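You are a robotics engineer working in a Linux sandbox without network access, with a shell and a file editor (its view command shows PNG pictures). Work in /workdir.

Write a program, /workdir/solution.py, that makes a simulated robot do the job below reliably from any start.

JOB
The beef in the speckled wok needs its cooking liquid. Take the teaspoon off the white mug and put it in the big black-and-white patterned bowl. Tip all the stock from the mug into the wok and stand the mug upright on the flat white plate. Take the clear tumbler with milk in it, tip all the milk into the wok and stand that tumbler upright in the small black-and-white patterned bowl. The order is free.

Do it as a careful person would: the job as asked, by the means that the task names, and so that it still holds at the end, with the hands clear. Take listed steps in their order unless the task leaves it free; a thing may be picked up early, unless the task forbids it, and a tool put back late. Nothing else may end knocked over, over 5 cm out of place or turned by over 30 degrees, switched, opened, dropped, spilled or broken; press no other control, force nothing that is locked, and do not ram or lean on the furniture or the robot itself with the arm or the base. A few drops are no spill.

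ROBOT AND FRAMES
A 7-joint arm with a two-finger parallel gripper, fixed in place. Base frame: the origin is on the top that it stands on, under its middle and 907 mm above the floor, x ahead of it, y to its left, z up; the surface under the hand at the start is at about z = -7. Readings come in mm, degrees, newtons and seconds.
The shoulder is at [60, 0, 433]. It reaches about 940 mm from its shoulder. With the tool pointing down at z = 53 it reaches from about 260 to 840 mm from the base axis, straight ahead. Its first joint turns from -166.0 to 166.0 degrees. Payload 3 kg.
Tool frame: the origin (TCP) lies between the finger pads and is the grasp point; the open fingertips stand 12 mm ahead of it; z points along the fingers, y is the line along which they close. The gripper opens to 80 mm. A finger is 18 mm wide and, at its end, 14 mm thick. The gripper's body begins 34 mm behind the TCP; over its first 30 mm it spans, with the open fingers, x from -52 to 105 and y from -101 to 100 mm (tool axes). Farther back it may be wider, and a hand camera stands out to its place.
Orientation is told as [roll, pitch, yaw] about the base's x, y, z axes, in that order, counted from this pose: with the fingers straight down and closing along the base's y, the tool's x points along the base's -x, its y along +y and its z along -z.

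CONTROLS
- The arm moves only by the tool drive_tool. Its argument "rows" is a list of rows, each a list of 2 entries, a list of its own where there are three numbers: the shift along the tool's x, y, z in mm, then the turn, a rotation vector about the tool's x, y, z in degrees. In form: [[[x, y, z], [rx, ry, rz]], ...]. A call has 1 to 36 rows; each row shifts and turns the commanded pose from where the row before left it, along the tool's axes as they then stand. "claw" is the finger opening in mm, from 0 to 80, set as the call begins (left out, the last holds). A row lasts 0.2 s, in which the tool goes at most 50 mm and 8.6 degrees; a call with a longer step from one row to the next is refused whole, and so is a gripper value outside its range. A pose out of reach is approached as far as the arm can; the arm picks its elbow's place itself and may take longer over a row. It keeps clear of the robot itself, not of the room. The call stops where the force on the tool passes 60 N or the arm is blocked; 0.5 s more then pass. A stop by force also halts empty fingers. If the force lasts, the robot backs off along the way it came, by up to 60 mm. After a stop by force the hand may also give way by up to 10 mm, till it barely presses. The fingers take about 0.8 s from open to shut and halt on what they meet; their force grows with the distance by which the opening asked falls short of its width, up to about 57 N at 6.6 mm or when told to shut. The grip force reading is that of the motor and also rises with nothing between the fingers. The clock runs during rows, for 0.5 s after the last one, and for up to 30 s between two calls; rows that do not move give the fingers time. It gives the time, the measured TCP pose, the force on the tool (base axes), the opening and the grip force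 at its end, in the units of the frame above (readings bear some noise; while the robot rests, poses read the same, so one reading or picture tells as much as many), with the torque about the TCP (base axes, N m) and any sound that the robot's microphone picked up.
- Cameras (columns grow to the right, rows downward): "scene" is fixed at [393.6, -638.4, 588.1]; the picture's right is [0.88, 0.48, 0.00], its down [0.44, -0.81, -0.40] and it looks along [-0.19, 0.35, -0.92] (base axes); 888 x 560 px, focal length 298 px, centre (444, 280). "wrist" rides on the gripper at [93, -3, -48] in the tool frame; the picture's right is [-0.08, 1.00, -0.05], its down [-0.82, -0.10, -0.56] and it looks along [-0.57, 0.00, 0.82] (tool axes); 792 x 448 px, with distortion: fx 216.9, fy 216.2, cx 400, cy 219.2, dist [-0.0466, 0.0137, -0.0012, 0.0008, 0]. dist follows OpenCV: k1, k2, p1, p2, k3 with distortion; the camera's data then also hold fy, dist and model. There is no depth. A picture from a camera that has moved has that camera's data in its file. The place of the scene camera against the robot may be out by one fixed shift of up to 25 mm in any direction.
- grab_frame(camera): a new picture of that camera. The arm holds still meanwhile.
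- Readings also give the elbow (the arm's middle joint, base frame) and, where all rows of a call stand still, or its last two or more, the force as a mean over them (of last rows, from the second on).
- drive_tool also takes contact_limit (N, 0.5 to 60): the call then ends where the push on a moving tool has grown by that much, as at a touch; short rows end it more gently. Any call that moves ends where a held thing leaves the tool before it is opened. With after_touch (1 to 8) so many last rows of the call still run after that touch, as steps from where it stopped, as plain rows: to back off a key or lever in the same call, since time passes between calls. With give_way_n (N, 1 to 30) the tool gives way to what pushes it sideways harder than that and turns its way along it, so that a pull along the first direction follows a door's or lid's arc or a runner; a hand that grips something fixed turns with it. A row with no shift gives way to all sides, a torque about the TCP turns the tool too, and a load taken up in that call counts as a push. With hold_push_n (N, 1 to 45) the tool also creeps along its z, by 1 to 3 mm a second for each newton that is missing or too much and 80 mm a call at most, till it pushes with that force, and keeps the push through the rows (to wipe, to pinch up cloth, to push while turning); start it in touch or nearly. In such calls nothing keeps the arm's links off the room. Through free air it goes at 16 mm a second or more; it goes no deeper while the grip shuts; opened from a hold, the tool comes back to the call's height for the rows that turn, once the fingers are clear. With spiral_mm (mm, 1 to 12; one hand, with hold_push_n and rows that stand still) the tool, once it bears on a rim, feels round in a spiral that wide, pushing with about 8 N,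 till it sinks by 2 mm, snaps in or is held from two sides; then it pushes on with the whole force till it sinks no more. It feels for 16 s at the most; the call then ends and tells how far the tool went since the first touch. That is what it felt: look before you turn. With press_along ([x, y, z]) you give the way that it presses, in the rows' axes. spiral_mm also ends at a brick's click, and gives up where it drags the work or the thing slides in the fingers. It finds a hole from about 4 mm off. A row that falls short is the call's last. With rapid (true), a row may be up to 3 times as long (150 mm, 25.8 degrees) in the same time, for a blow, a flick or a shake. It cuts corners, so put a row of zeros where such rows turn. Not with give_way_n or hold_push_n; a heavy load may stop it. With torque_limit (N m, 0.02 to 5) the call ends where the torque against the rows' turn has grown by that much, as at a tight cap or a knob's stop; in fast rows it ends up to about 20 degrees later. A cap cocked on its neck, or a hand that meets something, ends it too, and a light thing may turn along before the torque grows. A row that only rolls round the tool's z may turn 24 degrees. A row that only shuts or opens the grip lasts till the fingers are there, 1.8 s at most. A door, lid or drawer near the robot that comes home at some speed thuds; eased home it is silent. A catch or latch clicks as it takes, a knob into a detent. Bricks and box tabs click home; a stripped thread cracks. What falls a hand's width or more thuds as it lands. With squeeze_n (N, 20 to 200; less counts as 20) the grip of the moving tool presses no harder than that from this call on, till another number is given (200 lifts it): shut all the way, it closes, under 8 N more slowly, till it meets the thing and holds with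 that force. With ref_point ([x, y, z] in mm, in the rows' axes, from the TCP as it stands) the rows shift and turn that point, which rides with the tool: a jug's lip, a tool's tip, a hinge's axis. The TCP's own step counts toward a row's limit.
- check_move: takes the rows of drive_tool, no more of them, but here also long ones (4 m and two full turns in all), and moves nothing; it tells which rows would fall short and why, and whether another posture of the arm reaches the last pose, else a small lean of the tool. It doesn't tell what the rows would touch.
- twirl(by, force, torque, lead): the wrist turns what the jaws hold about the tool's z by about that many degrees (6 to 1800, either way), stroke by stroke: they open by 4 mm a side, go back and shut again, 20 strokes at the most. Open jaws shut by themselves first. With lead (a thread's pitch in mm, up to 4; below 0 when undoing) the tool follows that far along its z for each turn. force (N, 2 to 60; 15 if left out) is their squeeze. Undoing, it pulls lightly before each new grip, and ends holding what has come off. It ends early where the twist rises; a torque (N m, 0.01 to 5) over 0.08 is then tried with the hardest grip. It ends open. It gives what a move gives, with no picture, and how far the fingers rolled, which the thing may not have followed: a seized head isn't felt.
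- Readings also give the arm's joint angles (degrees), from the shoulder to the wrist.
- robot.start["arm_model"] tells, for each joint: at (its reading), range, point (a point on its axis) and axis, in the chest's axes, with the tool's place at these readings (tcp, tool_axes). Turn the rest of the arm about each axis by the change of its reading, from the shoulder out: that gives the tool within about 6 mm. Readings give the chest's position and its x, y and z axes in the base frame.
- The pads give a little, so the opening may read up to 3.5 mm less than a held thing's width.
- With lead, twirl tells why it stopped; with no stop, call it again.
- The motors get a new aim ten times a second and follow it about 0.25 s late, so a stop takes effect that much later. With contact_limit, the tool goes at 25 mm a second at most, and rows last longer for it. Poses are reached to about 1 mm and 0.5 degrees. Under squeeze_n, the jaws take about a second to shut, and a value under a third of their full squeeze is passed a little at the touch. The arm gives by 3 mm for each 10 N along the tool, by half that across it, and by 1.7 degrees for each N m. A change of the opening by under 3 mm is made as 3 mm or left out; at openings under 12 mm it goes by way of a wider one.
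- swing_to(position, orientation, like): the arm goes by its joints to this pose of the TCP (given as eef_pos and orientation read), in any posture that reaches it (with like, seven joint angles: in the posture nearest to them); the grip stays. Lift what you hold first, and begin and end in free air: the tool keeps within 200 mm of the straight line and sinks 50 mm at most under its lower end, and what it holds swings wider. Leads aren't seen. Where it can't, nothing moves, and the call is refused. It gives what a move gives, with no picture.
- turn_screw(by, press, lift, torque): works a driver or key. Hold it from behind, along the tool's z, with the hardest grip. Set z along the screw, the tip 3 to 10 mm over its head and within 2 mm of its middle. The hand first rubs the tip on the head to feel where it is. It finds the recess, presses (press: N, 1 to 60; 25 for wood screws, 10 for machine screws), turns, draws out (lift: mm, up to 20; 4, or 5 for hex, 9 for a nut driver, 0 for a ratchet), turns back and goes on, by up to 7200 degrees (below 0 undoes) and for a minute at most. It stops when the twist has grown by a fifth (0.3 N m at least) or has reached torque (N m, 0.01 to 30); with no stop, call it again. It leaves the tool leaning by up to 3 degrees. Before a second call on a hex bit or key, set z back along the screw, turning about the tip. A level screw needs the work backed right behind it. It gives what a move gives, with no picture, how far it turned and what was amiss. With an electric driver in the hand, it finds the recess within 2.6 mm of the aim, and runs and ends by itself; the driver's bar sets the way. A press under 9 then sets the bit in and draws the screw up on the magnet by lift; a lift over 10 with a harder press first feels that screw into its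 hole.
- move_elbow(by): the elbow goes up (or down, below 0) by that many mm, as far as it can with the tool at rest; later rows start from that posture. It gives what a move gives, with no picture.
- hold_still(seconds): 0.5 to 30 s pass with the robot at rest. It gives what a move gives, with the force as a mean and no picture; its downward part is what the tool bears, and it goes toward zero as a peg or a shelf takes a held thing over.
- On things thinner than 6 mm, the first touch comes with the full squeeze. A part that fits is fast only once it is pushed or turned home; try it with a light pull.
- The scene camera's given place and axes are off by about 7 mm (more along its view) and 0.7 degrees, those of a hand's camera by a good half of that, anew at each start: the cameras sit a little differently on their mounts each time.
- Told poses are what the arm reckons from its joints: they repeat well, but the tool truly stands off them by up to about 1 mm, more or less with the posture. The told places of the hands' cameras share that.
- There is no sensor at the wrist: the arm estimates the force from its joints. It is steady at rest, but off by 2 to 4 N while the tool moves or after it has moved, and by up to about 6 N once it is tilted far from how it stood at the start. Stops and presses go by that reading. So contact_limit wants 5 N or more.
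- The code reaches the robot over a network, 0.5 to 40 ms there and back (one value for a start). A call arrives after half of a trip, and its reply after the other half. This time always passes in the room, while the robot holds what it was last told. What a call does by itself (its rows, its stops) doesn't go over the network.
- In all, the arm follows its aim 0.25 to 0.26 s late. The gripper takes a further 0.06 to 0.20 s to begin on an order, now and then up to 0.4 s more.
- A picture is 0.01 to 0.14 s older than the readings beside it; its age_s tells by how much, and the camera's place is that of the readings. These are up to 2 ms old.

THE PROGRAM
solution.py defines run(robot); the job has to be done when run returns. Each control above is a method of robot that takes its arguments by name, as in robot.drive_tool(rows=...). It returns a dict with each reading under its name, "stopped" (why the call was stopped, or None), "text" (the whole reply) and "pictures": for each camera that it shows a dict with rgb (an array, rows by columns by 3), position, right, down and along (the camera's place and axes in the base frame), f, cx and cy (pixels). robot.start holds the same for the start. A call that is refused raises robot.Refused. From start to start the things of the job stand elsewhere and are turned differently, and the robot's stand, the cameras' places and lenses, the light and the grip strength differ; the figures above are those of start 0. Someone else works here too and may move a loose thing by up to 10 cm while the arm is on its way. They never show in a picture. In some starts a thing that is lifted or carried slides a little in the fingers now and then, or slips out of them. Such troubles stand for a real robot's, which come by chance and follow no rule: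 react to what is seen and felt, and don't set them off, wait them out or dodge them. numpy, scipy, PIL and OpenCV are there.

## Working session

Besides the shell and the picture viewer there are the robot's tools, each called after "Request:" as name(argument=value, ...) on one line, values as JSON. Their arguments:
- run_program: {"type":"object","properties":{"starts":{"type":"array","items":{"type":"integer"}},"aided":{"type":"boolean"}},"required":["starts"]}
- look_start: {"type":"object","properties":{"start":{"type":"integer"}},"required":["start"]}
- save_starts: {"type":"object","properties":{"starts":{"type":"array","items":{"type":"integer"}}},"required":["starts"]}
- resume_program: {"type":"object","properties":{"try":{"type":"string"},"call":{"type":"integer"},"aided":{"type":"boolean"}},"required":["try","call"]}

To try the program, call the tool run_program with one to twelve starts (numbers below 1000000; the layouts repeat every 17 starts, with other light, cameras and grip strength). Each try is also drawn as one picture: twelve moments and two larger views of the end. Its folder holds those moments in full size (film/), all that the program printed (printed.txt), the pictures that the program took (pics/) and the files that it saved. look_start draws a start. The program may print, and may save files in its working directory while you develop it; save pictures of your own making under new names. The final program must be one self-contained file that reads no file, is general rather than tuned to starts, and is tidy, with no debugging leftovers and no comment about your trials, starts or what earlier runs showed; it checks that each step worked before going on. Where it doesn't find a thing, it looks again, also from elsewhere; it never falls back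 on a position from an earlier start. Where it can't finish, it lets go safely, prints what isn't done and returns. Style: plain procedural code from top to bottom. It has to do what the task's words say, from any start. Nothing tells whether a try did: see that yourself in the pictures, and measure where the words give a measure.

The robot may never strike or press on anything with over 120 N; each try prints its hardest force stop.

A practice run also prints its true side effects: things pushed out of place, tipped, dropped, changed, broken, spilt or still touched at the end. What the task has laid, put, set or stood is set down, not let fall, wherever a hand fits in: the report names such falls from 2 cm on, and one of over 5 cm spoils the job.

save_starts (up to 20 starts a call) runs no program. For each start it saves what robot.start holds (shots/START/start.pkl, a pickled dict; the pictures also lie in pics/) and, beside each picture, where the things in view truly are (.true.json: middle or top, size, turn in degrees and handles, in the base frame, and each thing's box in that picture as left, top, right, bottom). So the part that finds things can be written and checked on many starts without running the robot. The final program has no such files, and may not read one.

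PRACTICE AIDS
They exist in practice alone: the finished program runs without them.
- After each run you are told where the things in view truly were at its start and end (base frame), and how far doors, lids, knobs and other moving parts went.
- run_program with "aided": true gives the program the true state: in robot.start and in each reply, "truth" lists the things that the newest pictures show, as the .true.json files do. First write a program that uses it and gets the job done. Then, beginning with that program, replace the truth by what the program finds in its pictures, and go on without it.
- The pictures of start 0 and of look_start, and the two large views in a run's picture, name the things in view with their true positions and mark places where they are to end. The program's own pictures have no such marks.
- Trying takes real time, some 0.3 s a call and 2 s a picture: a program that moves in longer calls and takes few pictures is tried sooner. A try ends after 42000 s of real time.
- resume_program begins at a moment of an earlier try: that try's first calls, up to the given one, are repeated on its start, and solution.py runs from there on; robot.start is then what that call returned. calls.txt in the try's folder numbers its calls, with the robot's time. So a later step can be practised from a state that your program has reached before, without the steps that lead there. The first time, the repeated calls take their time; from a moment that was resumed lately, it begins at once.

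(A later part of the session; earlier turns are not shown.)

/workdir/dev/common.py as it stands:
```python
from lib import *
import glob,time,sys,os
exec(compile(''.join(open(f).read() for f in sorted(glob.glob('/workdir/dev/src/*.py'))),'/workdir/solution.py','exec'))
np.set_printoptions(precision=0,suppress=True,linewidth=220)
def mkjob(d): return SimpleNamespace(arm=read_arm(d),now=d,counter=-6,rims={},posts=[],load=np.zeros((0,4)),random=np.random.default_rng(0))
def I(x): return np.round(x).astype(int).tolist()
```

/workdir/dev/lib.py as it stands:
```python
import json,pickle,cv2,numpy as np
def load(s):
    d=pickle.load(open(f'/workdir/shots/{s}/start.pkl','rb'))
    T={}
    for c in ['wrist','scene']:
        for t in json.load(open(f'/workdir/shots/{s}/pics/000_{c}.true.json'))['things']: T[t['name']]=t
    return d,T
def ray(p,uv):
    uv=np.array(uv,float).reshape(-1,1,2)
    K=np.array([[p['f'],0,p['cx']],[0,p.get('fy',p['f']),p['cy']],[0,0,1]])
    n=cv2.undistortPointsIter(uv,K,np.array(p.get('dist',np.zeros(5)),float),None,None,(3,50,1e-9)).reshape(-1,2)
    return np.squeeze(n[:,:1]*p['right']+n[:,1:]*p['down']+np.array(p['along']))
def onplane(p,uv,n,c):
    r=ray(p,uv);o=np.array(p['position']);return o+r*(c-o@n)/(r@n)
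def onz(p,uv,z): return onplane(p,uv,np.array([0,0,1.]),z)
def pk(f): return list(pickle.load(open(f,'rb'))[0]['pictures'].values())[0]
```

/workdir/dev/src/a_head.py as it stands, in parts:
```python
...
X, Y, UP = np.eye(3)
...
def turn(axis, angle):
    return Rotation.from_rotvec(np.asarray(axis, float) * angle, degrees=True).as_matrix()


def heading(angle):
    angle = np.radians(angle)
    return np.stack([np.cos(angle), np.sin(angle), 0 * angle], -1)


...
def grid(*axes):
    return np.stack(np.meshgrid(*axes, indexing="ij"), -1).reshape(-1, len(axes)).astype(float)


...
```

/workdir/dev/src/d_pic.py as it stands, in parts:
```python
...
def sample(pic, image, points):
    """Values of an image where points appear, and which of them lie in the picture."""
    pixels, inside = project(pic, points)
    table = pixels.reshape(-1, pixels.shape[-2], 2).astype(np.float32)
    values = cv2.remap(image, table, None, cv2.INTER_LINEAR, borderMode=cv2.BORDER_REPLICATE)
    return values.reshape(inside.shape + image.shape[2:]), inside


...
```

Request:
run_program(starts=[0,1,2,3,4,5,6,7,8,9,10,11], aided=true)

```text
start 0: the program ran to its end; ended at 17 s after 15 calls; force stops 0; side effects: none; picture: runs/012_start0/film.png
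truly, at the start (base frame, mm): teaspoon middle [276.0, -766.0, 94.0], turned 115.0 degrees; serving bowl middle [655.0, -615.0, 35.0], turned 143.0 degrees; mug middle [268.0, -750.0, 40.0], turned 115.0 degrees; speckled wok middle [33.0, -566.0, 51.0], turned 72.0 degrees; side plate middle [460.0, -744.0, 3.0], turned 126.0 degrees; tumbler middle [344.0, -621.0, 39.0], turned 131.0 degrees; cereal bowl middle [389.0, -397.0, 22.0], turned 136.0 degrees
truly, at the end (base frame, mm): teaspoon middle [276.0, -766.0, 94.0], turned 115.0 degrees; serving bowl middle [655.0, -615.0, 35.0], turned 143.0 degrees; mug middle [268.0, -750.0, 40.0], turned 115.0 degrees; speckled wok middle [33.0, -566.0, 51.0], turned 72.0 degrees; side plate middle [460.0, -744.0, 3.0], turned 126.0 degrees; tumbler middle [344.0, -621.0, 39.0], turned 131.0 degrees; cereal bowl middle [389.0, -397.0, 22.0], turned 136.0 degrees; sweet soy bottle middle [309.0, -886.0, 84.0], turned 137.0 degrees; measuring jug middle [629.0, -904.0, 65.0], turned -9.0 degrees; beef chunk middle [102.0, -683.0, 26.0], turned 52.0 degrees; lid middle [392.0, -999.0, 47.0], turned 76.0 degrees; beef chunk middle [82.0, -624.0, 17.0], turned 123.0 degrees; beef chunk middle [82.0, -659.0, 17.0], turned 117.0 degrees; beef chunk middle [87.0, -691.0, 20.0], turned 160.0 degrees; salt jar middle [392.0, -999.0, 22.0], turned 76.0 degrees; shallot slice middle [69.0, -672.0, 25.0], turned -178.0 degrees
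truly, parts that move: left zone key slides from 0 (shut) to 2 (open) mm: -0 at the start, -0 to -0 on the way, -0 at the end
out [-63. -38.  20. 144.  -0.  64. -52.] [-63. -38.  20. 144.  -0.  64. -52.] 67 2.0
survey [  -9.   31.  -55.  136.  -48.  -11. -101.] [ -9.  31. -55. 136. -50. -11. -99.] 55 7.3
hob moved [ 0. -1.  0.] 0.9999999999999929
ease -18.51856208132598
close [ -89.   51.   13.   94.  -82.    5. -109.] [ -87.   51.   11.   94.  -80.    4. -110.] 40 11.6

start 1: the program ran to its end; ended at 24 s after 17 calls; force stops 0; side effects: none; picture: runs/012_start1/film.png
truly, at the start (base frame, mm): teaspoon middle [787.0, 172.0, 92.0], turned -135.0 degrees; serving bowl middle [696.0, 582.0, 33.0], turned 101.0 degrees; mug middle [774.0, 159.0, 38.0], turned -135.0 degrees; speckled wok middle [585.0, -29.0, 49.0], turned 168.0 degrees; side plate middle [814.0, 349.0, 1.0], turned -121.0 degrees; tumbler middle [649.0, 251.0, 37.0], turned -139.0 degrees; cereal bowl middle [419.0, 344.0, 20.0], turned -32.0 degrees
truly, at the end (base frame, mm): teaspoon middle [787.0, 172.0, 92.0], turned -135.0 degrees; serving bowl middle [696.0, 582.0, 33.0], turned 101.0 degrees; mug middle [774.0, 159.0, 38.0], turned -135.0 degrees; speckled wok middle [585.0, -29.0, 49.0], turned 168.0 degrees; side plate middle [814.0, 349.0, 1.0], turned -121.0 degrees; tumbler middle [649.0, 251.0, 37.0], turned -139.0 degrees; cereal bowl middle [419.0, 344.0, 20.0], turned -32.0 degrees; sweet soy bottle middle [932.0, 250.0, 82.0], turned -90.0 degrees; measuring jug middle [957.0, 482.0, 63.0], turned 101.0 degrees; beef chunk middle [728.0, 33.0, 26.0], turned 118.0 degrees; shallot slice middle [701.0, 15.0, 24.0], turned -120.0 degrees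; sunflower oil bottle middle [951.0, 91.0, 127.0], turned -102.0 degrees; beef chunk middle [722.0, 12.0, 15.0], turned -158.0 degrees; lid middle [951.0, 91.0, 258.0], turned -102.0 degrees; beef chunk middle [676.0, 6.0, 20.0], turned -168.0 degrees; garlic slice middle [699.0, -1.0, 24.0], turned 158.0 degrees
truly, parts that move: left zone key slides from 0 (shut) to 2 (open) mm: -0 at the start, -0 to -0 on the way, -0 at the end; top hob unit pan drawer slides from 0 (shut) to 475 (open) mm: 0 at the start, 0 to 0 on the way, 0 at the end
out [ 27. -29.  45. 138.   7.  58.  47.] [ 28. -29.  44. 138.   7.  58.  47.] 4 2.2
survey [  89.   31.  -50.  141.    4.   -8. -139.] [  89.   31.  -52.  141.   -6.   -9. -130.] 38 14.2
hob moved [-5. -4.  0.] 0.0
ease -35.22589983881687
close [ 42.  55. -41. 100. -77. -26. -82.] [ 41.  54. -40. 101. -75. -25. -85.] 24 19.3

start 2: the program ran to its end; ended at 17 s after 15 calls; force stops 0; side effects: none; picture: runs/012_start2/film.png
truly, at the start (base frame, mm): teaspoon middle [365.0, -713.0, 94.0], turned 153.0 degrees; serving bowl middle [722.0, -552.0, 35.0], turned 134.0 degrees; mug middle [349.0, -705.0, 40.0], turned 153.0 degrees; speckled wok middle [99.0, -556.0, 51.0], turned 97.0 degrees; side plate middle [520.0, -672.0, 3.0], turned 153.0 degrees; tumbler middle [404.0, -546.0, 39.0], turned 147.0 degrees; cereal bowl middle [508.0, -316.0, 22.0], turned -165.0 degrees; left zone key middle [144.0, -425.0, -2.0], slid to -0.0 (shut 0.0, open 2.0); minus key middle [69.0, -366.0, -2.0], slid to -0.0 (shut 0.0, open 2.0); plus key middle [30.0, -335.0, -2.0], slid to -0.0 (shut 0.0, open 2.0)
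truly, at the end (base frame, mm): teaspoon middle [365.0, -713.0, 94.0], turned 153.0 degrees; serving bowl middle [722.0, -552.0, 35.0], turned 134.0 degrees; mug middle [349.0, -705.0, 40.0], turned 153.0 degrees; speckled wok middle [99.0, -556.0, 51.0], turned 97.0 degrees; side plate middle [520.0, -672.0, 3.0], turned 153.0 degrees; tumbler middle [404.0, -546.0, 39.0], turned 147.0 degrees; cereal bowl middle [508.0, -316.0, 22.0], turned -165.0 degrees; lid middle [399.0, -841.0, 171.0], turned 175.0 degrees; measuring jug middle [662.0, -832.0, 65.0], turned -20.0 degrees; sweet soy bottle middle [399.0, -841.0, 84.0], turned 175.0 degrees; beef chunk middle [211.0, -632.0, 26.0], turned 77.0 degrees; beef chunk middle [201.0, -645.0, 20.0], turned -175.0 degrees; beef chunk middle [203.0, -672.0, 28.0], turned 47.0 degrees; beef chunk middle [183.0, -618.0, 17.0], turned 143.0 degrees; shallot slice middle [176.0, -636.0, 25.0], turned -152.0 degrees; lid middle [496.0, -907.0, 47.0], turned 81.0 degrees
truly, parts that move: left zone key slides from 0 (shut) to 2 (open) mm: -0 at the start, -0 to -0 on the way, -0 at the end; minus key slides from 0 (shut) to 2 (open) mm: -0 at the start, -0 to -0 on the way, -0 at the end; plus key slides from 0 (shut) to 2 (open) mm: -0 at the start, -0 to -0 on the way, -0 at the end; right zone key slides from 0 (shut) to 2 (open) mm: -0 at the start, -0 to -0 on the way, -0 at the end
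out [-73. -26.  19. 161.  -2.  56. -63.] [-73. -26.  18. 162.  -2.  56. -63.] 35 1.9
survey [  -0.   27.  -46.  144.    4.  -13. -147.] [   1.   28.  -48.  144.   -2.  -13. -143.] 54 7.3
hob moved [4. 4. 0.] 1.0
ease -31.717578628828463
close [ -43.   60.  -39.   82. -101.  -26.  -57.] [ -44.   58.  -36.   83. -102.  -24.  -56.] 50 12.6

start 3: the program ran to its end; ended at 18 s after 15 calls; force stops 0; side effects: none; picture: runs/012_start3/film.png
truly, at the start (base frame, mm): teaspoon middle [750.0, -375.0, 96.0], turned 174.0 degrees; serving bowl middle [877.0, 68.0, 38.0], turned 117.0 degrees; mug middle [732.0, -373.0, 43.0], turned 174.0 degrees; speckled wok middle [458.0, -359.0, 54.0], turned 117.0 degrees; side plate middle [888.0, -215.0, 6.0], turned -174.0 degrees; tumbler middle [688.0, -220.0, 42.0], turned 164.0 degrees; cereal bowl middle [602.0, 72.0, 24.0], turned 101.0 degrees
truly, at the end (base frame, mm): teaspoon middle [750.0, -375.0, 96.0], turned 174.0 degrees; serving bowl middle [877.0, 68.0, 38.0], turned 117.0 degrees; mug middle [732.0, -373.0, 43.0], turned 174.0 degrees; speckled wok middle [458.0, -359.0, 54.0], turned 117.0 degrees; side plate middle [888.0, -215.0, 6.0], turned -174.0 degrees; tumbler middle [688.0, -220.0, 42.0], turned 164.0 degrees; cereal bowl middle [602.0, 72.0, 24.0], turned 101.0 degrees; lid middle [913.0, -388.0, 174.0], turned 162.0 degrees; sweet soy bottle middle [913.0, -388.0, 87.0], turned 162.0 degrees; lid middle [990.0, -347.0, 50.0], turned -149.0 degrees; measuring jug middle [1091.0, -233.0, 68.0], turned 35.0 degrees; salt jar middle [990.0, -347.0, 25.0], turned -149.0 degrees; sunflower oil bottle middle [810.0, -506.0, 132.0], turned 165.0 degrees; beef chunk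 middle [596.0, -432.0, 30.0], turned 67.0 degrees; lid middle [944.0, -511.0, 138.0], turned -172.0 degrees; canister middle [944.0, -511.0, 63.0], turned -172.0 degrees
truly, parts that move: left zone key slides from 0 (shut) to 2 (open) mm: -0 at the start, -0 to -0 on the way, -0 at the end; top hob unit pan drawer slides from 0 (shut) to 475 (open) mm: 0 at the start, 0 to 0 on the way, 0 at the end
out [  8. -16.  25. 152.   1.  49.  20.] [  9. -16.  24. 152.   0.  49.  20.] -15 2.1
survey [ 47.  32. -60. 138. -56. -11. -90.] [ 47.  32. -61. 136. -61. -11. -84.] 48 7.8
hob moved [0. 0. 0.] 0.0
ease -26.285570176662986
close [ -38.   49.    7.   96.  -78.    1. -109.] [ -38.   49.    7.   96.  -79.    2. -108.] 32 12.5

start 4: the program ran to its end; ended at 25 s after 18 calls; force stops 0; side effects: none; picture: runs/012_start4/film.png
truly, at the start (base frame, mm): teaspoon middle [297.0, -744.0, 96.0], turned 125.0 degrees; serving bowl middle [691.0, -572.0, 38.0], turned -51.0 degrees; mug middle [287.0, -729.0, 43.0], turned 125.0 degrees; speckled wok middle [75.0, -543.0, 53.0], turned 82.0 degrees; side plate middle [490.0, -700.0, 5.0], turned 144.0 degrees; tumbler middle [386.0, -560.0, 41.0], turned 149.0 degrees; cereal bowl middle [488.0, -408.0, 24.0], turned 82.0 degrees; shallot slice middle [32.0, -532.0, 26.0], turned -175.0 degrees; garlic slice middle [62.0, -554.0, 27.0], turned -167.0 degrees; shallot slice middle [34.0, -565.0, 28.0], turned -169.0 degrees; beef chunk middle [50.0, -539.0, 22.0], turned 130.0 degrees; beef chunk middle [30.0, -546.0, 22.0], turned 165.0 degrees; beef chunk middle [10.0, -545.0, 22.0], turned 67.0 degrees; garlic slice middle [26.0, -586.0, 28.0], turned 68.0 degrees; beef chunk middle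 [34.0, -564.0, 16.0], turned -168.0 degrees; beef chunk middle [17.0, -566.0, 17.0], turned -157.0 degrees
truly, at the end (base frame, mm): teaspoon middle [297.0, -744.0, 96.0], turned 125.0 degrees; serving bowl middle [691.0, -572.0, 38.0], turned -51.0 degrees; mug middle [287.0, -729.0, 43.0], turned 125.0 degrees; speckled wok middle [75.0, -543.0, 53.0], turned 82.0 degrees; side plate middle [490.0, -700.0, 5.0], turned 144.0 degrees; tumbler middle [386.0, -560.0, 41.0], turned 149.0 degrees; cereal bowl middle [488.0, -408.0, 24.0], turned 82.0 degrees; measuring jug middle [670.0, -812.0, 68.0], turned -2.0 degrees; sweet soy bottle middle [440.0, -892.0, 87.0], turned 166.0 degrees; beef chunk middle [165.0, -645.0, 28.0], turned 62.0 degrees; beef chunk middle [151.0, -656.0, 22.0], turned 170.0 degrees; beef chunk middle [140.0, -625.0, 20.0], turned 128.0 degrees; beef chunk middle [146.0, -682.0, 30.0], turned 32.0 degrees; beef chunk middle [133.0, -591.0, 19.0], turned 133.0 degrees; shallot slice middle [130.0, -640.0, 28.0], turned -167.0 degrees; shallot slice middle [127.0, -656.0, 28.0], turned 154.0 degrees
truly, parts that move: left zone key slides from 0 (shut) to 2 (open) mm: -0 at the start, -0 to -0 on the way, -0 at the end; minus key slides from 0 (shut) to 2 (open) mm: -0 at the start, -0 to -0 on the way, -0 at the end
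out [  4. -72. -83. 144. -55.  69. -53.] [  4. -69. -83. 145. -53.  66. -54.] 35 2.0
survey [  4.  33. -63. 138. -58. -13. -88.] [  5.  34. -64. 138. -60. -14. -86.] 64 15.6
hob moved [0. 0. 0.] 0.0
ease -27.391784554672952
close [ -77.   48.    1.   97.  -76.   -1. -107.] [ -76.   48.    0.   98.  -75.   -2. -108.] 31 19.9

start 5: the program ran to its end; ended at 17 s after 15 calls; force stops 0; side effects: none; picture: runs/012_start5/film.png
truly, at the start (base frame, mm): teaspoon middle [317.0, -780.0, 95.0], turned 130.0 degrees; serving bowl middle [735.0, -593.0, 37.0], turned 136.0 degrees; mug middle [305.0, -766.0, 42.0], turned 130.0 degrees; speckled wok middle [90.0, -557.0, 52.0], turned 71.0 degrees; side plate middle [507.0, -751.0, 4.0], turned 135.0 degrees; tumbler middle [380.0, -620.0, 40.0], turned 137.0 degrees; cereal bowl middle [480.0, -361.0, 23.0], turned 92.0 degrees; left zone key middle [146.0, -461.0, -1.0], slid to -0.0 (shut 0.0, open 2.0); shallot slice middle [49.0, -537.0, 24.0], turned 173.0 degrees; garlic slice middle [75.0, -566.0, 26.0], turned -179.0 degrees; beef chunk middle [66.0, -548.0, 21.0], turned 119.0 degrees; minus key middle [74.0, -399.0, -1.0], slid to -0.0 (shut 0.0, open 2.0); beef chunk middle [105.0, -576.0, 18.0], turned 133.0 degrees; shallot slice middle [45.0, -571.0, 27.0], turned 180.0 degrees; beef chunk middle [45.0, -552.0, 21.0], turned 154.0 degrees; beef chunk middle [126.0, -593.0, 17.0], turned 129.0 degrees
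truly, at the end (base frame, mm): teaspoon middle [317.0, -780.0, 95.0], turned 130.0 degrees; serving bowl middle [735.0, -593.0, 37.0], turned 136.0 degrees; mug middle [305.0, -766.0, 42.0], turned 130.0 degrees; speckled wok middle [90.0, -557.0, 52.0], turned 71.0 degrees; side plate middle [507.0, -751.0, 4.0], turned 135.0 degrees; tumbler middle [380.0, -620.0, 40.0], turned 137.0 degrees; cereal bowl middle [480.0, -361.0, 23.0], turned 92.0 degrees; measuring jug middle [687.0, -882.0, 67.0], turned 11.0 degrees; sweet soy bottle middle [418.0, -926.0, 86.0], turned -178.0 degrees; lid middle [552.0, -963.0, 48.0], turned -176.0 degrees; sunflower oil bottle middle [269.0, -889.0, 131.0], turned -177.0 degrees; salt jar middle [552.0, -963.0, 23.0], turned -176.0 degrees; beef chunk middle [157.0, -675.0, 27.0], turned 51.0 degrees; beef chunk middle [137.0, -615.0, 18.0], turned 122.0 degrees; beef chunk middle [142.0, -682.0, 21.0], turned 159.0 degrees; beef chunk middle [138.0, -650.0, 19.0], turned 117.0 degrees
truly, parts that move: left zone key slides from 0 (shut) to 2 (open) mm: -0 at the start, -0 to -0 on the way, -0 at the end; minus key slides from 0 (shut) to 2 (open) mm: -0 at the start, -0 to -0 on the way, -0 at the end; plus key slides from 0 (shut) to 2 (open) mm: -0 at the start, -0 to -0 on the way, -0 at the end; right zone key slides from 0 (shut) to 2 (open) mm: -0 at the start, -0 to -0 on the way, -0 at the end
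out [-80. -24.  18. 158.   1.  51. -78.] [-77. -23.  15. 158.  -1.  51. -76.] 41 2.2
survey [  -8.   26.  -41.  143.    3.  -14. -151.] [  -8.   26.  -42.  143.    0.  -14. -149.] 57 6.9
hob moved [0. 0. 0.] 0.0
ease -8.985133655501627
close [ -85.   54.   12.   90.  -70.    5. -120.] [ -84.   54.   12.   90.  -67.    5. -123.] 53 11.7

start 6: the program ran to its end; ended at 16 s after 15 calls; force stops 0; side effects: none; picture: runs/012_start6/film.png
truly, at the start (base frame, mm): teaspoon middle [728.0, -385.0, 95.0], turned -174.0 degrees; serving bowl middle [832.0, -19.0, 37.0], turned -2.0 degrees; mug middle [710.0, -387.0, 42.0], turned -174.0 degrees; speckled wok middle [428.0, -392.0, 52.0], turned 118.0 degrees; side plate middle [886.0, -237.0, 4.0], turned 179.0 degrees; tumbler middle [683.0, -228.0, 40.0], turned 169.0 degrees; cereal bowl middle [540.0, 52.0, 23.0], turned -7.0 degrees
truly, at the end (base frame, mm): teaspoon middle [728.0, -385.0, 95.0], turned -174.0 degrees; serving bowl middle [832.0, -19.0, 37.0], turned -2.0 degrees; mug middle [710.0, -387.0, 42.0], turned -174.0 degrees; speckled wok middle [428.0, -392.0, 52.0], turned 118.0 degrees; side plate middle [886.0, -237.0, 4.0], turned 179.0 degrees; tumbler middle [683.0, -228.0, 40.0], turned 169.0 degrees; cereal bowl middle [540.0, 52.0, 23.0], turned -7.0 degrees; measuring jug middle [1077.0, -205.0, 67.0], turned 73.0 degrees; sweet soy bottle middle [930.0, -428.0, 86.0], turned 150.0 degrees; lid middle [1037.0, -387.0, 48.0], turned -144.0 degrees; salt jar middle [1037.0, -387.0, 23.0], turned -144.0 degrees; sunflower oil bottle middle [806.0, -525.0, 131.0], turned 179.0 degrees; lid middle [806.0, -525.0, 262.0], turned 179.0 degrees; beef chunk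 middle [567.0, -463.0, 29.0], turned 68.0 degrees; lid middle [948.0, -555.0, 137.0], turned -180.0 degrees; dip dish middle [1216.0, -187.0, 9.0], turned 155.0 degrees
truly, parts that move: left zone key slides from 0 (shut) to 2 (open) mm: -0 at the start, -0 to -0 on the way, -0 at the end; top hob unit pan drawer slides from 0 (shut) to 475 (open) mm: 0 at the start, 0 to 0 on the way, 0 at the end
out [ -9. -29.  23. 142.   1.  59.   4.] [ -9. -28.  22. 142.   1.  59.   5.] 20 2.0
survey [ 37.  32. -56. 132. -68. -11. -81.] [ 36.  31. -55. 131. -70. -10. -79.] 46 7.0
hob moved [-6.  0.  0.] 0.0
ease -19.498798532098277
close [  -7.   58.  -35.   84. -103.  -23.  -57.] [  -8.   57.  -34.   85. -101.  -23.  -60.] 46 11.1

start 7: the program ran to its end; ended at 17 s after 15 calls; force stops 0; side effects: none; picture: runs/012_start7/film.png
truly, at the start (base frame, mm): teaspoon middle [753.0, -411.0, 92.0], turned -174.0 degrees; serving bowl middle [946.0, -61.0, 34.0], turned -125.0 degrees; mug middle [735.0, -413.0, 39.0], turned -174.0 degrees; speckled wok middle [458.0, -419.0, 49.0], turned 131.0 degrees; side plate middle [864.0, -282.0, 1.0], turned 166.0 degrees; tumbler middle [694.0, -250.0, 37.0], turned 160.0 degrees; cereal bowl middle [697.0, -5.0, 20.0], turned 76.0 degrees; left zone key middle [417.0, -287.0, -4.0], slid to -0.0 (shut 0.0, open 2.0); minus key middle [322.0, -278.0, -4.0], slid to -0.0 (shut 0.0, open 2.0); garlic slice middle [458.0, -435.0, 24.0], turned -118.0 degrees; shallot slice middle [421.0, -444.0, 22.0], turned -126.0 degrees; beef chunk middle [438.0, -434.0, 18.0], turned 179.0 degrees; beef chunk middle [481.0, -415.0, 15.0], turned -167.0 degrees; beef chunk middle [507.0, -405.0, 15.0], turned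 -171.0 degrees; plus key middle [273.0, -273.0, -4.0], slid to -0.0 (shut 0.0, open 2.0); shallot slice middle [448.0, -464.0, 24.0], turned -120.0 degrees
truly, at the end (base frame, mm): teaspoon middle [753.0, -411.0, 92.0], turned -174.0 degrees; serving bowl middle [946.0, -61.0, 34.0], turned -125.0 degrees; mug middle [735.0, -413.0, 39.0], turned -174.0 degrees; speckled wok middle [458.0, -419.0, 49.0], turned 131.0 degrees; side plate middle [864.0, -282.0, 1.0], turned 166.0 degrees; tumbler middle [694.0, -250.0, 37.0], turned 160.0 degrees; cereal bowl middle [697.0, -5.0, 20.0], turned 76.0 degrees; sweet soy bottle middle [864.0, -493.0, 83.0], turned 177.0 degrees; lid middle [981.0, -439.0, 45.0], turned -158.0 degrees; salt jar middle [981.0, -439.0, 20.0], turned -158.0 degrees; measuring jug middle [1107.0, -299.0, 64.0], turned 66.0 degrees; sunflower oil bottle middle [804.0, -572.0, 128.0], turned 165.0 degrees; beef chunk middle [518.0, -427.0, 16.0], turned -127.0 degrees; garlic slice middle [549.0, -466.0, 24.0], turned 113.0 degrees; beef chunk middle [528.0, -457.0, 15.0], turned 144.0 degrees; beef chunk middle [498.0, -425.0, 16.0], turned -88.0 degrees
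truly, parts that move: left zone key slides from 0 (shut) to 2 (open) mm: -0 at the start, -0 to -0 on the way, -0 at the end; minus key slides from 0 (shut) to 2 (open) mm: -0 at the start, -0 to -0 on the way, -0 at the end; plus key slides from 0 (shut) to 2 (open) mm: -0 at the start, -0 to -0 on the way, -0 at the end; right zone key slides from 0 (shut) to 2 (open) mm: -0 at the start, -0 to -0 on the way, -0 at the end
out [-52. -28.  33. 161.   9.  53. -45.] [-51. -28.  32. 161.   9.  53. -44.] 63 1.9
survey [ 38.  31. -57. 137. -49. -12. -99.] [  38.   31.  -56.  137.  -48.  -12. -100.] 56 7.8
hob moved [0. 0. 0.] 0.0
ease -16.947984386201483
close [ -46.   53.   15.   92.  -79.    6. -113.] [ -45.   53.   13.   92.  -78.    5. -113.] 44 12.3

start 8: the program ran to its end; ended at 22 s after 15 calls; force stops 0; side effects: none; picture: runs/012_start8/film.png
truly, at the start (base frame, mm): teaspoon middle [732.0, -311.0, 93.0], turned -168.0 degrees; serving bowl middle [904.0, 43.0, 35.0], turned -82.0 degrees; mug middle [715.0, -315.0, 40.0], turned -168.0 degrees; speckled wok middle [415.0, -336.0, 50.0], turned 122.0 degrees; side plate middle [837.0, -177.0, 2.0], turned -163.0 degrees; tumbler middle [679.0, -162.0, 38.0], turned 173.0 degrees; cereal bowl middle [473.0, 34.0, 21.0], turned 171.0 degrees
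truly, at the end (base frame, mm): teaspoon middle [732.0, -311.0, 93.0], turned -168.0 degrees; serving bowl middle [904.0, 43.0, 35.0], turned -82.0 degrees; mug middle [715.0, -315.0, 40.0], turned -168.0 degrees; speckled wok middle [415.0, -336.0, 50.0], turned 122.0 degrees; side plate middle [837.0, -177.0, 2.0], turned -163.0 degrees; tumbler middle [679.0, -162.0, 38.0], turned 173.0 degrees; cereal bowl middle [473.0, 34.0, 21.0], turned 171.0 degrees; sweet soy bottle middle [911.0, -376.0, 84.0], turned 178.0 degrees; measuring jug middle [1083.0, -194.0, 65.0], turned 16.0 degrees; beef chunk middle [559.0, -396.0, 27.0], turned 72.0 degrees; sunflower oil bottle middle [769.0, -484.0, 129.0], turned 136.0 degrees; lid middle [769.0, -484.0, 260.0], turned 136.0 degrees; left zone key middle [405.0, -219.0, -3.0], slid to -0.0 (shut 0.0, open 2.0); top hob unit pan drawer middle [444.0, -78.0, -130.0], slid to 0.0 (shut 0.0, open 475.0); beef chunk middle [478.0, -384.0, 16.0], turned 135.0 degrees; beef chunk middle [524.0, -445.0, 31.0], turned 28.0 degrees
truly, parts that move: left zone key slides from 0 (shut) to 2 (open) mm: -0 at the start, -0 to -0 on the way, -0 at the end; top hob unit pan drawer slides from 0 (shut) to 475 (open) mm: 0 at the start, 0 to 0 on the way, 0 at the end
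out [-29. -32.  55. 136.   9.  51.   6.] [-27. -31.  53. 136.   7.  51.   8.] 42 2.7
survey [  54.   27.  -51.  149.    9.  -14. -147.] [  55.   27.  -54.  149.    2.  -14. -141.] 48 9.8
hob moved [-1.  1.  0.] -0.9999999999999996
ease -34.976743775223326
close [ 13.  50. -29. 102. 105.   8. 102.] [ 11.  50. -27. 102. 106.   7. 100.] 31 18.1

start 9: the program ran to its end; ended at 19 s after 15 calls; force stops 0; side effects: none; picture: runs/012_start9/film.png
truly, at the start (base frame, mm): teaspoon middle [303.0, -729.0, 95.0], turned 133.0 degrees; serving bowl middle [693.0, -614.0, 36.0], turned 141.0 degrees; mug middle [291.0, -715.0, 41.0], turned 133.0 degrees; speckled wok middle [88.0, -562.0, 52.0], turned 79.0 degrees; side plate middle [484.0, -748.0, 4.0], turned 148.0 degrees; tumbler middle [382.0, -617.0, 40.0], turned 135.0 degrees; cereal bowl middle [445.0, -406.0, 23.0], turned -125.0 degrees; left zone key middle [125.0, -448.0, -1.0], slid to -0.0 (shut 0.0, open 2.0); garlic slice middle [75.0, -572.0, 26.0], turned -170.0 degrees; shallot slice middle [45.0, -548.0, 24.0], turned -178.0 degrees; beef chunk middle [63.0, -556.0, 20.0], turned 127.0 degrees; beef chunk middle [105.0, -578.0, 17.0], turned 141.0 degrees; shallot slice middle [45.0, -582.0, 27.0], turned -172.0 degrees; beef chunk middle [129.0, -592.0, 17.0], turned 137.0 degrees; beef chunk middle [43.0, -563.0, 21.0], turned 162.0 degrees; beef chunk middle [163.0, -610.0, 20.0], turned -158.0 degrees
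truly, at the end (base frame, mm): teaspoon middle [303.0, -729.0, 95.0], turned 133.0 degrees; serving bowl middle [693.0, -614.0, 36.0], turned 141.0 degrees; mug middle [291.0, -715.0, 41.0], turned 133.0 degrees; speckled wok middle [88.0, -562.0, 52.0], turned 79.0 degrees; side plate middle [484.0, -748.0, 4.0], turned 148.0 degrees; tumbler middle [382.0, -617.0, 40.0], turned 135.0 degrees; cereal bowl middle [445.0, -406.0, 23.0], turned -125.0 degrees; lid middle [392.0, -879.0, 172.0], turned 117.0 degrees; sweet soy bottle middle [392.0, -879.0, 85.0], turned 117.0 degrees; measuring jug middle [634.0, -902.0, 66.0], turned -15.0 degrees; beef chunk middle [172.0, -669.0, 27.0], turned 59.0 degrees; sunflower oil bottle middle [243.0, -879.0, 130.0], turned 103.0 degrees; lid middle [243.0, -879.0, 261.0], turned 103.0 degrees; beef chunk middle [157.0, -678.0, 21.0], turned 167.0 degrees; lid middle [434.0, -972.0, 48.0], turned 93.0 degrees; beef chunk middle [148.0, -647.0, 18.0], turned 125.0 degrees
truly, parts that move: left zone key slides from 0 (shut) to 2 (open) mm: -0 at the start, -0 to -0 on the way, -0 at the end; minus key slides from 0 (shut) to 2 (open) mm: -0 at the start, -0 to -0 on the way, -0 at the end; plus key slides from 0 (shut) to 2 (open) mm: -0 at the start, -0 to -0 on the way, -0 at the end; right zone key slides from 0 (shut) to 2 (open) mm: -0 at the start, -0 to -0 on the way, -0 at the end
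out [-83. -29.   8. 158.   0.  59. -78.] [-80. -29.   5. 158.  -1.  59. -76.] -2 2.3
survey [  -4.   27.  -46.  145.    5.  -14. -149.] [  -3.   27.  -49.  145.   -4.  -14. -141.] 55 8.8
hob moved [ 4. -4.  0.] 0.0
ease -13.323833147897801
close [-84.  47.   9.  98. -91.   2. -98.] [-83.  47.   8.  98. -91.   2. -98.] 30 13.7

start 10: the program ran to its end; ended at 28 s after 17 calls; force stops 0; side effects: none; picture: runs/012_start10/film.png
truly, at the start (base frame, mm): teaspoon middle [767.0, 213.0, 94.0], turned -148.0 degrees; serving bowl middle [676.0, 638.0, 35.0], turned -149.0 degrees; mug middle [752.0, 203.0, 40.0], turned -148.0 degrees; speckled wok middle [590.0, 5.0, 51.0], turned 176.0 degrees; side plate middle [764.0, 428.0, 3.0], turned -135.0 degrees; tumbler middle [634.0, 308.0, 39.0], turned -148.0 degrees; cereal bowl middle [510.0, 525.0, 22.0], turned -72.0 degrees
truly, at the end (base frame, mm): teaspoon middle [767.0, 213.0, 94.0], turned -148.0 degrees; serving bowl middle [676.0, 638.0, 35.0], turned -149.0 degrees; mug middle [752.0, 203.0, 40.0], turned -148.0 degrees; speckled wok middle [590.0, 5.0, 51.0], turned 176.0 degrees; side plate middle [764.0, 428.0, 3.0], turned -135.0 degrees; tumbler middle [634.0, 308.0, 39.0], turned -148.0 degrees; cereal bowl middle [510.0, 525.0, 22.0], turned -72.0 degrees; sweet soy bottle middle [900.0, 279.0, 84.0], turned -165.0 degrees; measuring jug middle [931.0, 559.0, 65.0], turned 121.0 degrees; lid middle [928.0, 155.0, 260.0], turned -116.0 degrees; sunflower oil bottle middle [928.0, 155.0, 129.0], turned -116.0 degrees; beef chunk middle [675.0, 52.0, 21.0], turned -160.0 degrees; beef chunk middle [733.0, 55.0, 17.0], turned -89.0 degrees; beef chunk middle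 [760.0, 60.0, 26.0], turned 119.0 degrees; left zone key middle [467.0, 89.0, -2.0], slid to -0.0 (shut 0.0, open 2.0); beef chunk middle [666.0, 28.0, 16.0], turned -171.0 degrees
truly, parts that move: left zone key slides from 0 (shut) to 2 (open) mm: -0 at the start, -0 to -0 on the way, -0 at the end; top hob unit pan drawer slides from 0 (shut) to 475 (open) mm: 0 at the start, 0 to 0 on the way, 0 at the end; minus key slides from 0 (shut) to 2 (open) mm: -0 at the start, -0 to -0 on the way, -0 at the end
out [ 30. -33.  44. 131.  26.  70.  40.] [ 30. -33.  44. 131.  25.  70.  40.] 1 2.5
survey [  96.   32.  -53.  141.   -3.   -7. -131.] [  95.   32.  -54.  141.   -9.   -7. -126.] 28 15.4
hob moved [0. 0. 0.] 0.0
ease -34.71057413738333
close [ 26.  46.   5.  97. 106. -11.  82.] [ 26.  46.   4.  96. 109. -10.  79.] 24 23.0

start 11: the program ran to its end; ended at 14 s after 14 calls; force stops 0; side effects: none; picture: runs/012_start11/film.png
truly, at the start (base frame, mm): teaspoon middle [349.0, -725.0, 92.0], turned 136.0 degrees; serving bowl middle [727.0, -528.0, 33.0], turned -135.0 degrees; mug middle [336.0, -712.0, 38.0], turned 137.0 degrees; speckled wok middle [82.0, -552.0, 49.0], turned 83.0 degrees; side plate middle [549.0, -704.0, 1.0], turned 143.0 degrees; tumbler middle [417.0, -591.0, 37.0], turned 154.0 degrees; cereal bowl middle [499.0, -384.0, 20.0], turned 50.0 degrees
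truly, at the end (base frame, mm): teaspoon middle [349.0, -725.0, 92.0], turned 136.0 degrees; serving bowl middle [727.0, -528.0, 33.0], turned -135.0 degrees; mug middle [336.0, -712.0, 38.0], turned 137.0 degrees; speckled wok middle [82.0, -552.0, 49.0], turned 83.0 degrees; side plate middle [549.0, -704.0, 1.0], turned 143.0 degrees; tumbler middle [417.0, -591.0, 37.0], turned 154.0 degrees; cereal bowl middle [499.0, -384.0, 20.0], turned 50.0 degrees; measuring jug middle [723.0, -830.0, 63.0], turned 16.0 degrees; lid middle [403.0, -877.0, 169.0], turned -179.0 degrees; sweet soy bottle middle [403.0, -877.0, 82.0], turned -179.0 degrees; lid middle [513.0, -948.0, 45.0], turned 162.0 degrees; salt jar middle [513.0, -948.0, 20.0], turned 162.0 degrees; sunflower oil bottle middle [275.0, -876.0, 127.0], turned -155.0 degrees
truly, parts that move: top hob unit pan drawer slides from 0 (shut) to 475 (open) mm: 0 at the start, 0 to 0 on the way, 0 at the end; left zone key slides from 0 (shut) to 2 (open) mm: -0 at the start, -0 to -0 on the way, -0 at the end
out [-10.  -4.  16. 140.  -1.  60. -12.] [ -8.  -4.  15. 140.  -1.  60. -11.] 52 2.0
survey [-12.  28. -47. 126. -98.  -7. -56.] [ -14.   27.  -45.  125. -100.   -6.  -56.] 22 5.0
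hob moved [-9.  7.  0.] 0.0
ease -13.300786242482005
close [ -82.   49.   12.   97.  -85.    4. -105.] [ -83.   49.   13.   97.  -85.    5. -106.] 32 9.4
```

```bash
cd /workdir/dev && cat >> common.py <<'E'
def loadrun(f):
    st,log,T,sh=pickle.load(open(f+'/log.pkl','rb'))[:4];return st,log,T
def truerims(T):
    z=T['tumbler']['foot_top_z'][0];c=lambda n:np.array([*T[n]['centre'][:2],T[n]['foot_top_z'][1]])
    w=c('speckled wok')-90.5*heading(T['speckled wok']['yaw']);w[2]=z+92
    return {'wok':w,'big bowl':c('serving bowl'),'plate':c('side plate'),'small bowl':c('cereal bowl'),'mug':c('mug')-19*heading(T['mug']['yaw']),'tumbler':c('tumbler')},z
def sheet(ims,c,f='/workdir/dev/o.png'):
    ims=list(ims)
    while len(ims)%c: ims.append(0*ims[0])
    cv2.imwrite(f,np.vstack([np.hstack(ims[i:i+c]) for i in range(0,len(ims),c)])[:,:,::-1])
def label(im,t):
    im=np.ascontiguousarray(im);cv2.putText(im,str(t),(4,18),0,.6,(255,0,0),2);return im
def rect(p,c,half,cell,R=np.eye(3)):
    n=int(2*half/cell);g=(np.arange(n)-(n-1)/2)*cell
    return sample(p,p['rgb'],(grid(-g,-g,[0])@R.T+c).reshape(n,n,3))[0]
E
python - <<'E'
from common import *
ims=[]
for s in (1,3,6,7,8):
    st,log,T=loadrun(f'../runs/012_start{s}')
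    for i in (0,1,2): ims.append(label(cv2.resize(log[i]['rgb'],(594,336),interpolation=cv2.INTER_AREA),f'{s}-{i}'))
sheet(ims,3)
ims=[]
for s in range(12):
    st,log,T=loadrun(f'../runs/012_start{s}');R,z=truerims(T)
    for i in (2,3):
        im=rect(log[i],R['mug'],90,.6,turn(UP,T['mug']['yaw']+180));im=label(im,f'{s}-{i}')
        for a in range(0,360,20): cv2.circle(im,tuple(I(149.5+heading(a)[:2]*39/.6)),1,(255,0,0),-1)
        ims.append(im)
sheet(ims,6,'o1.png')
E
```

```text
(no output)
```

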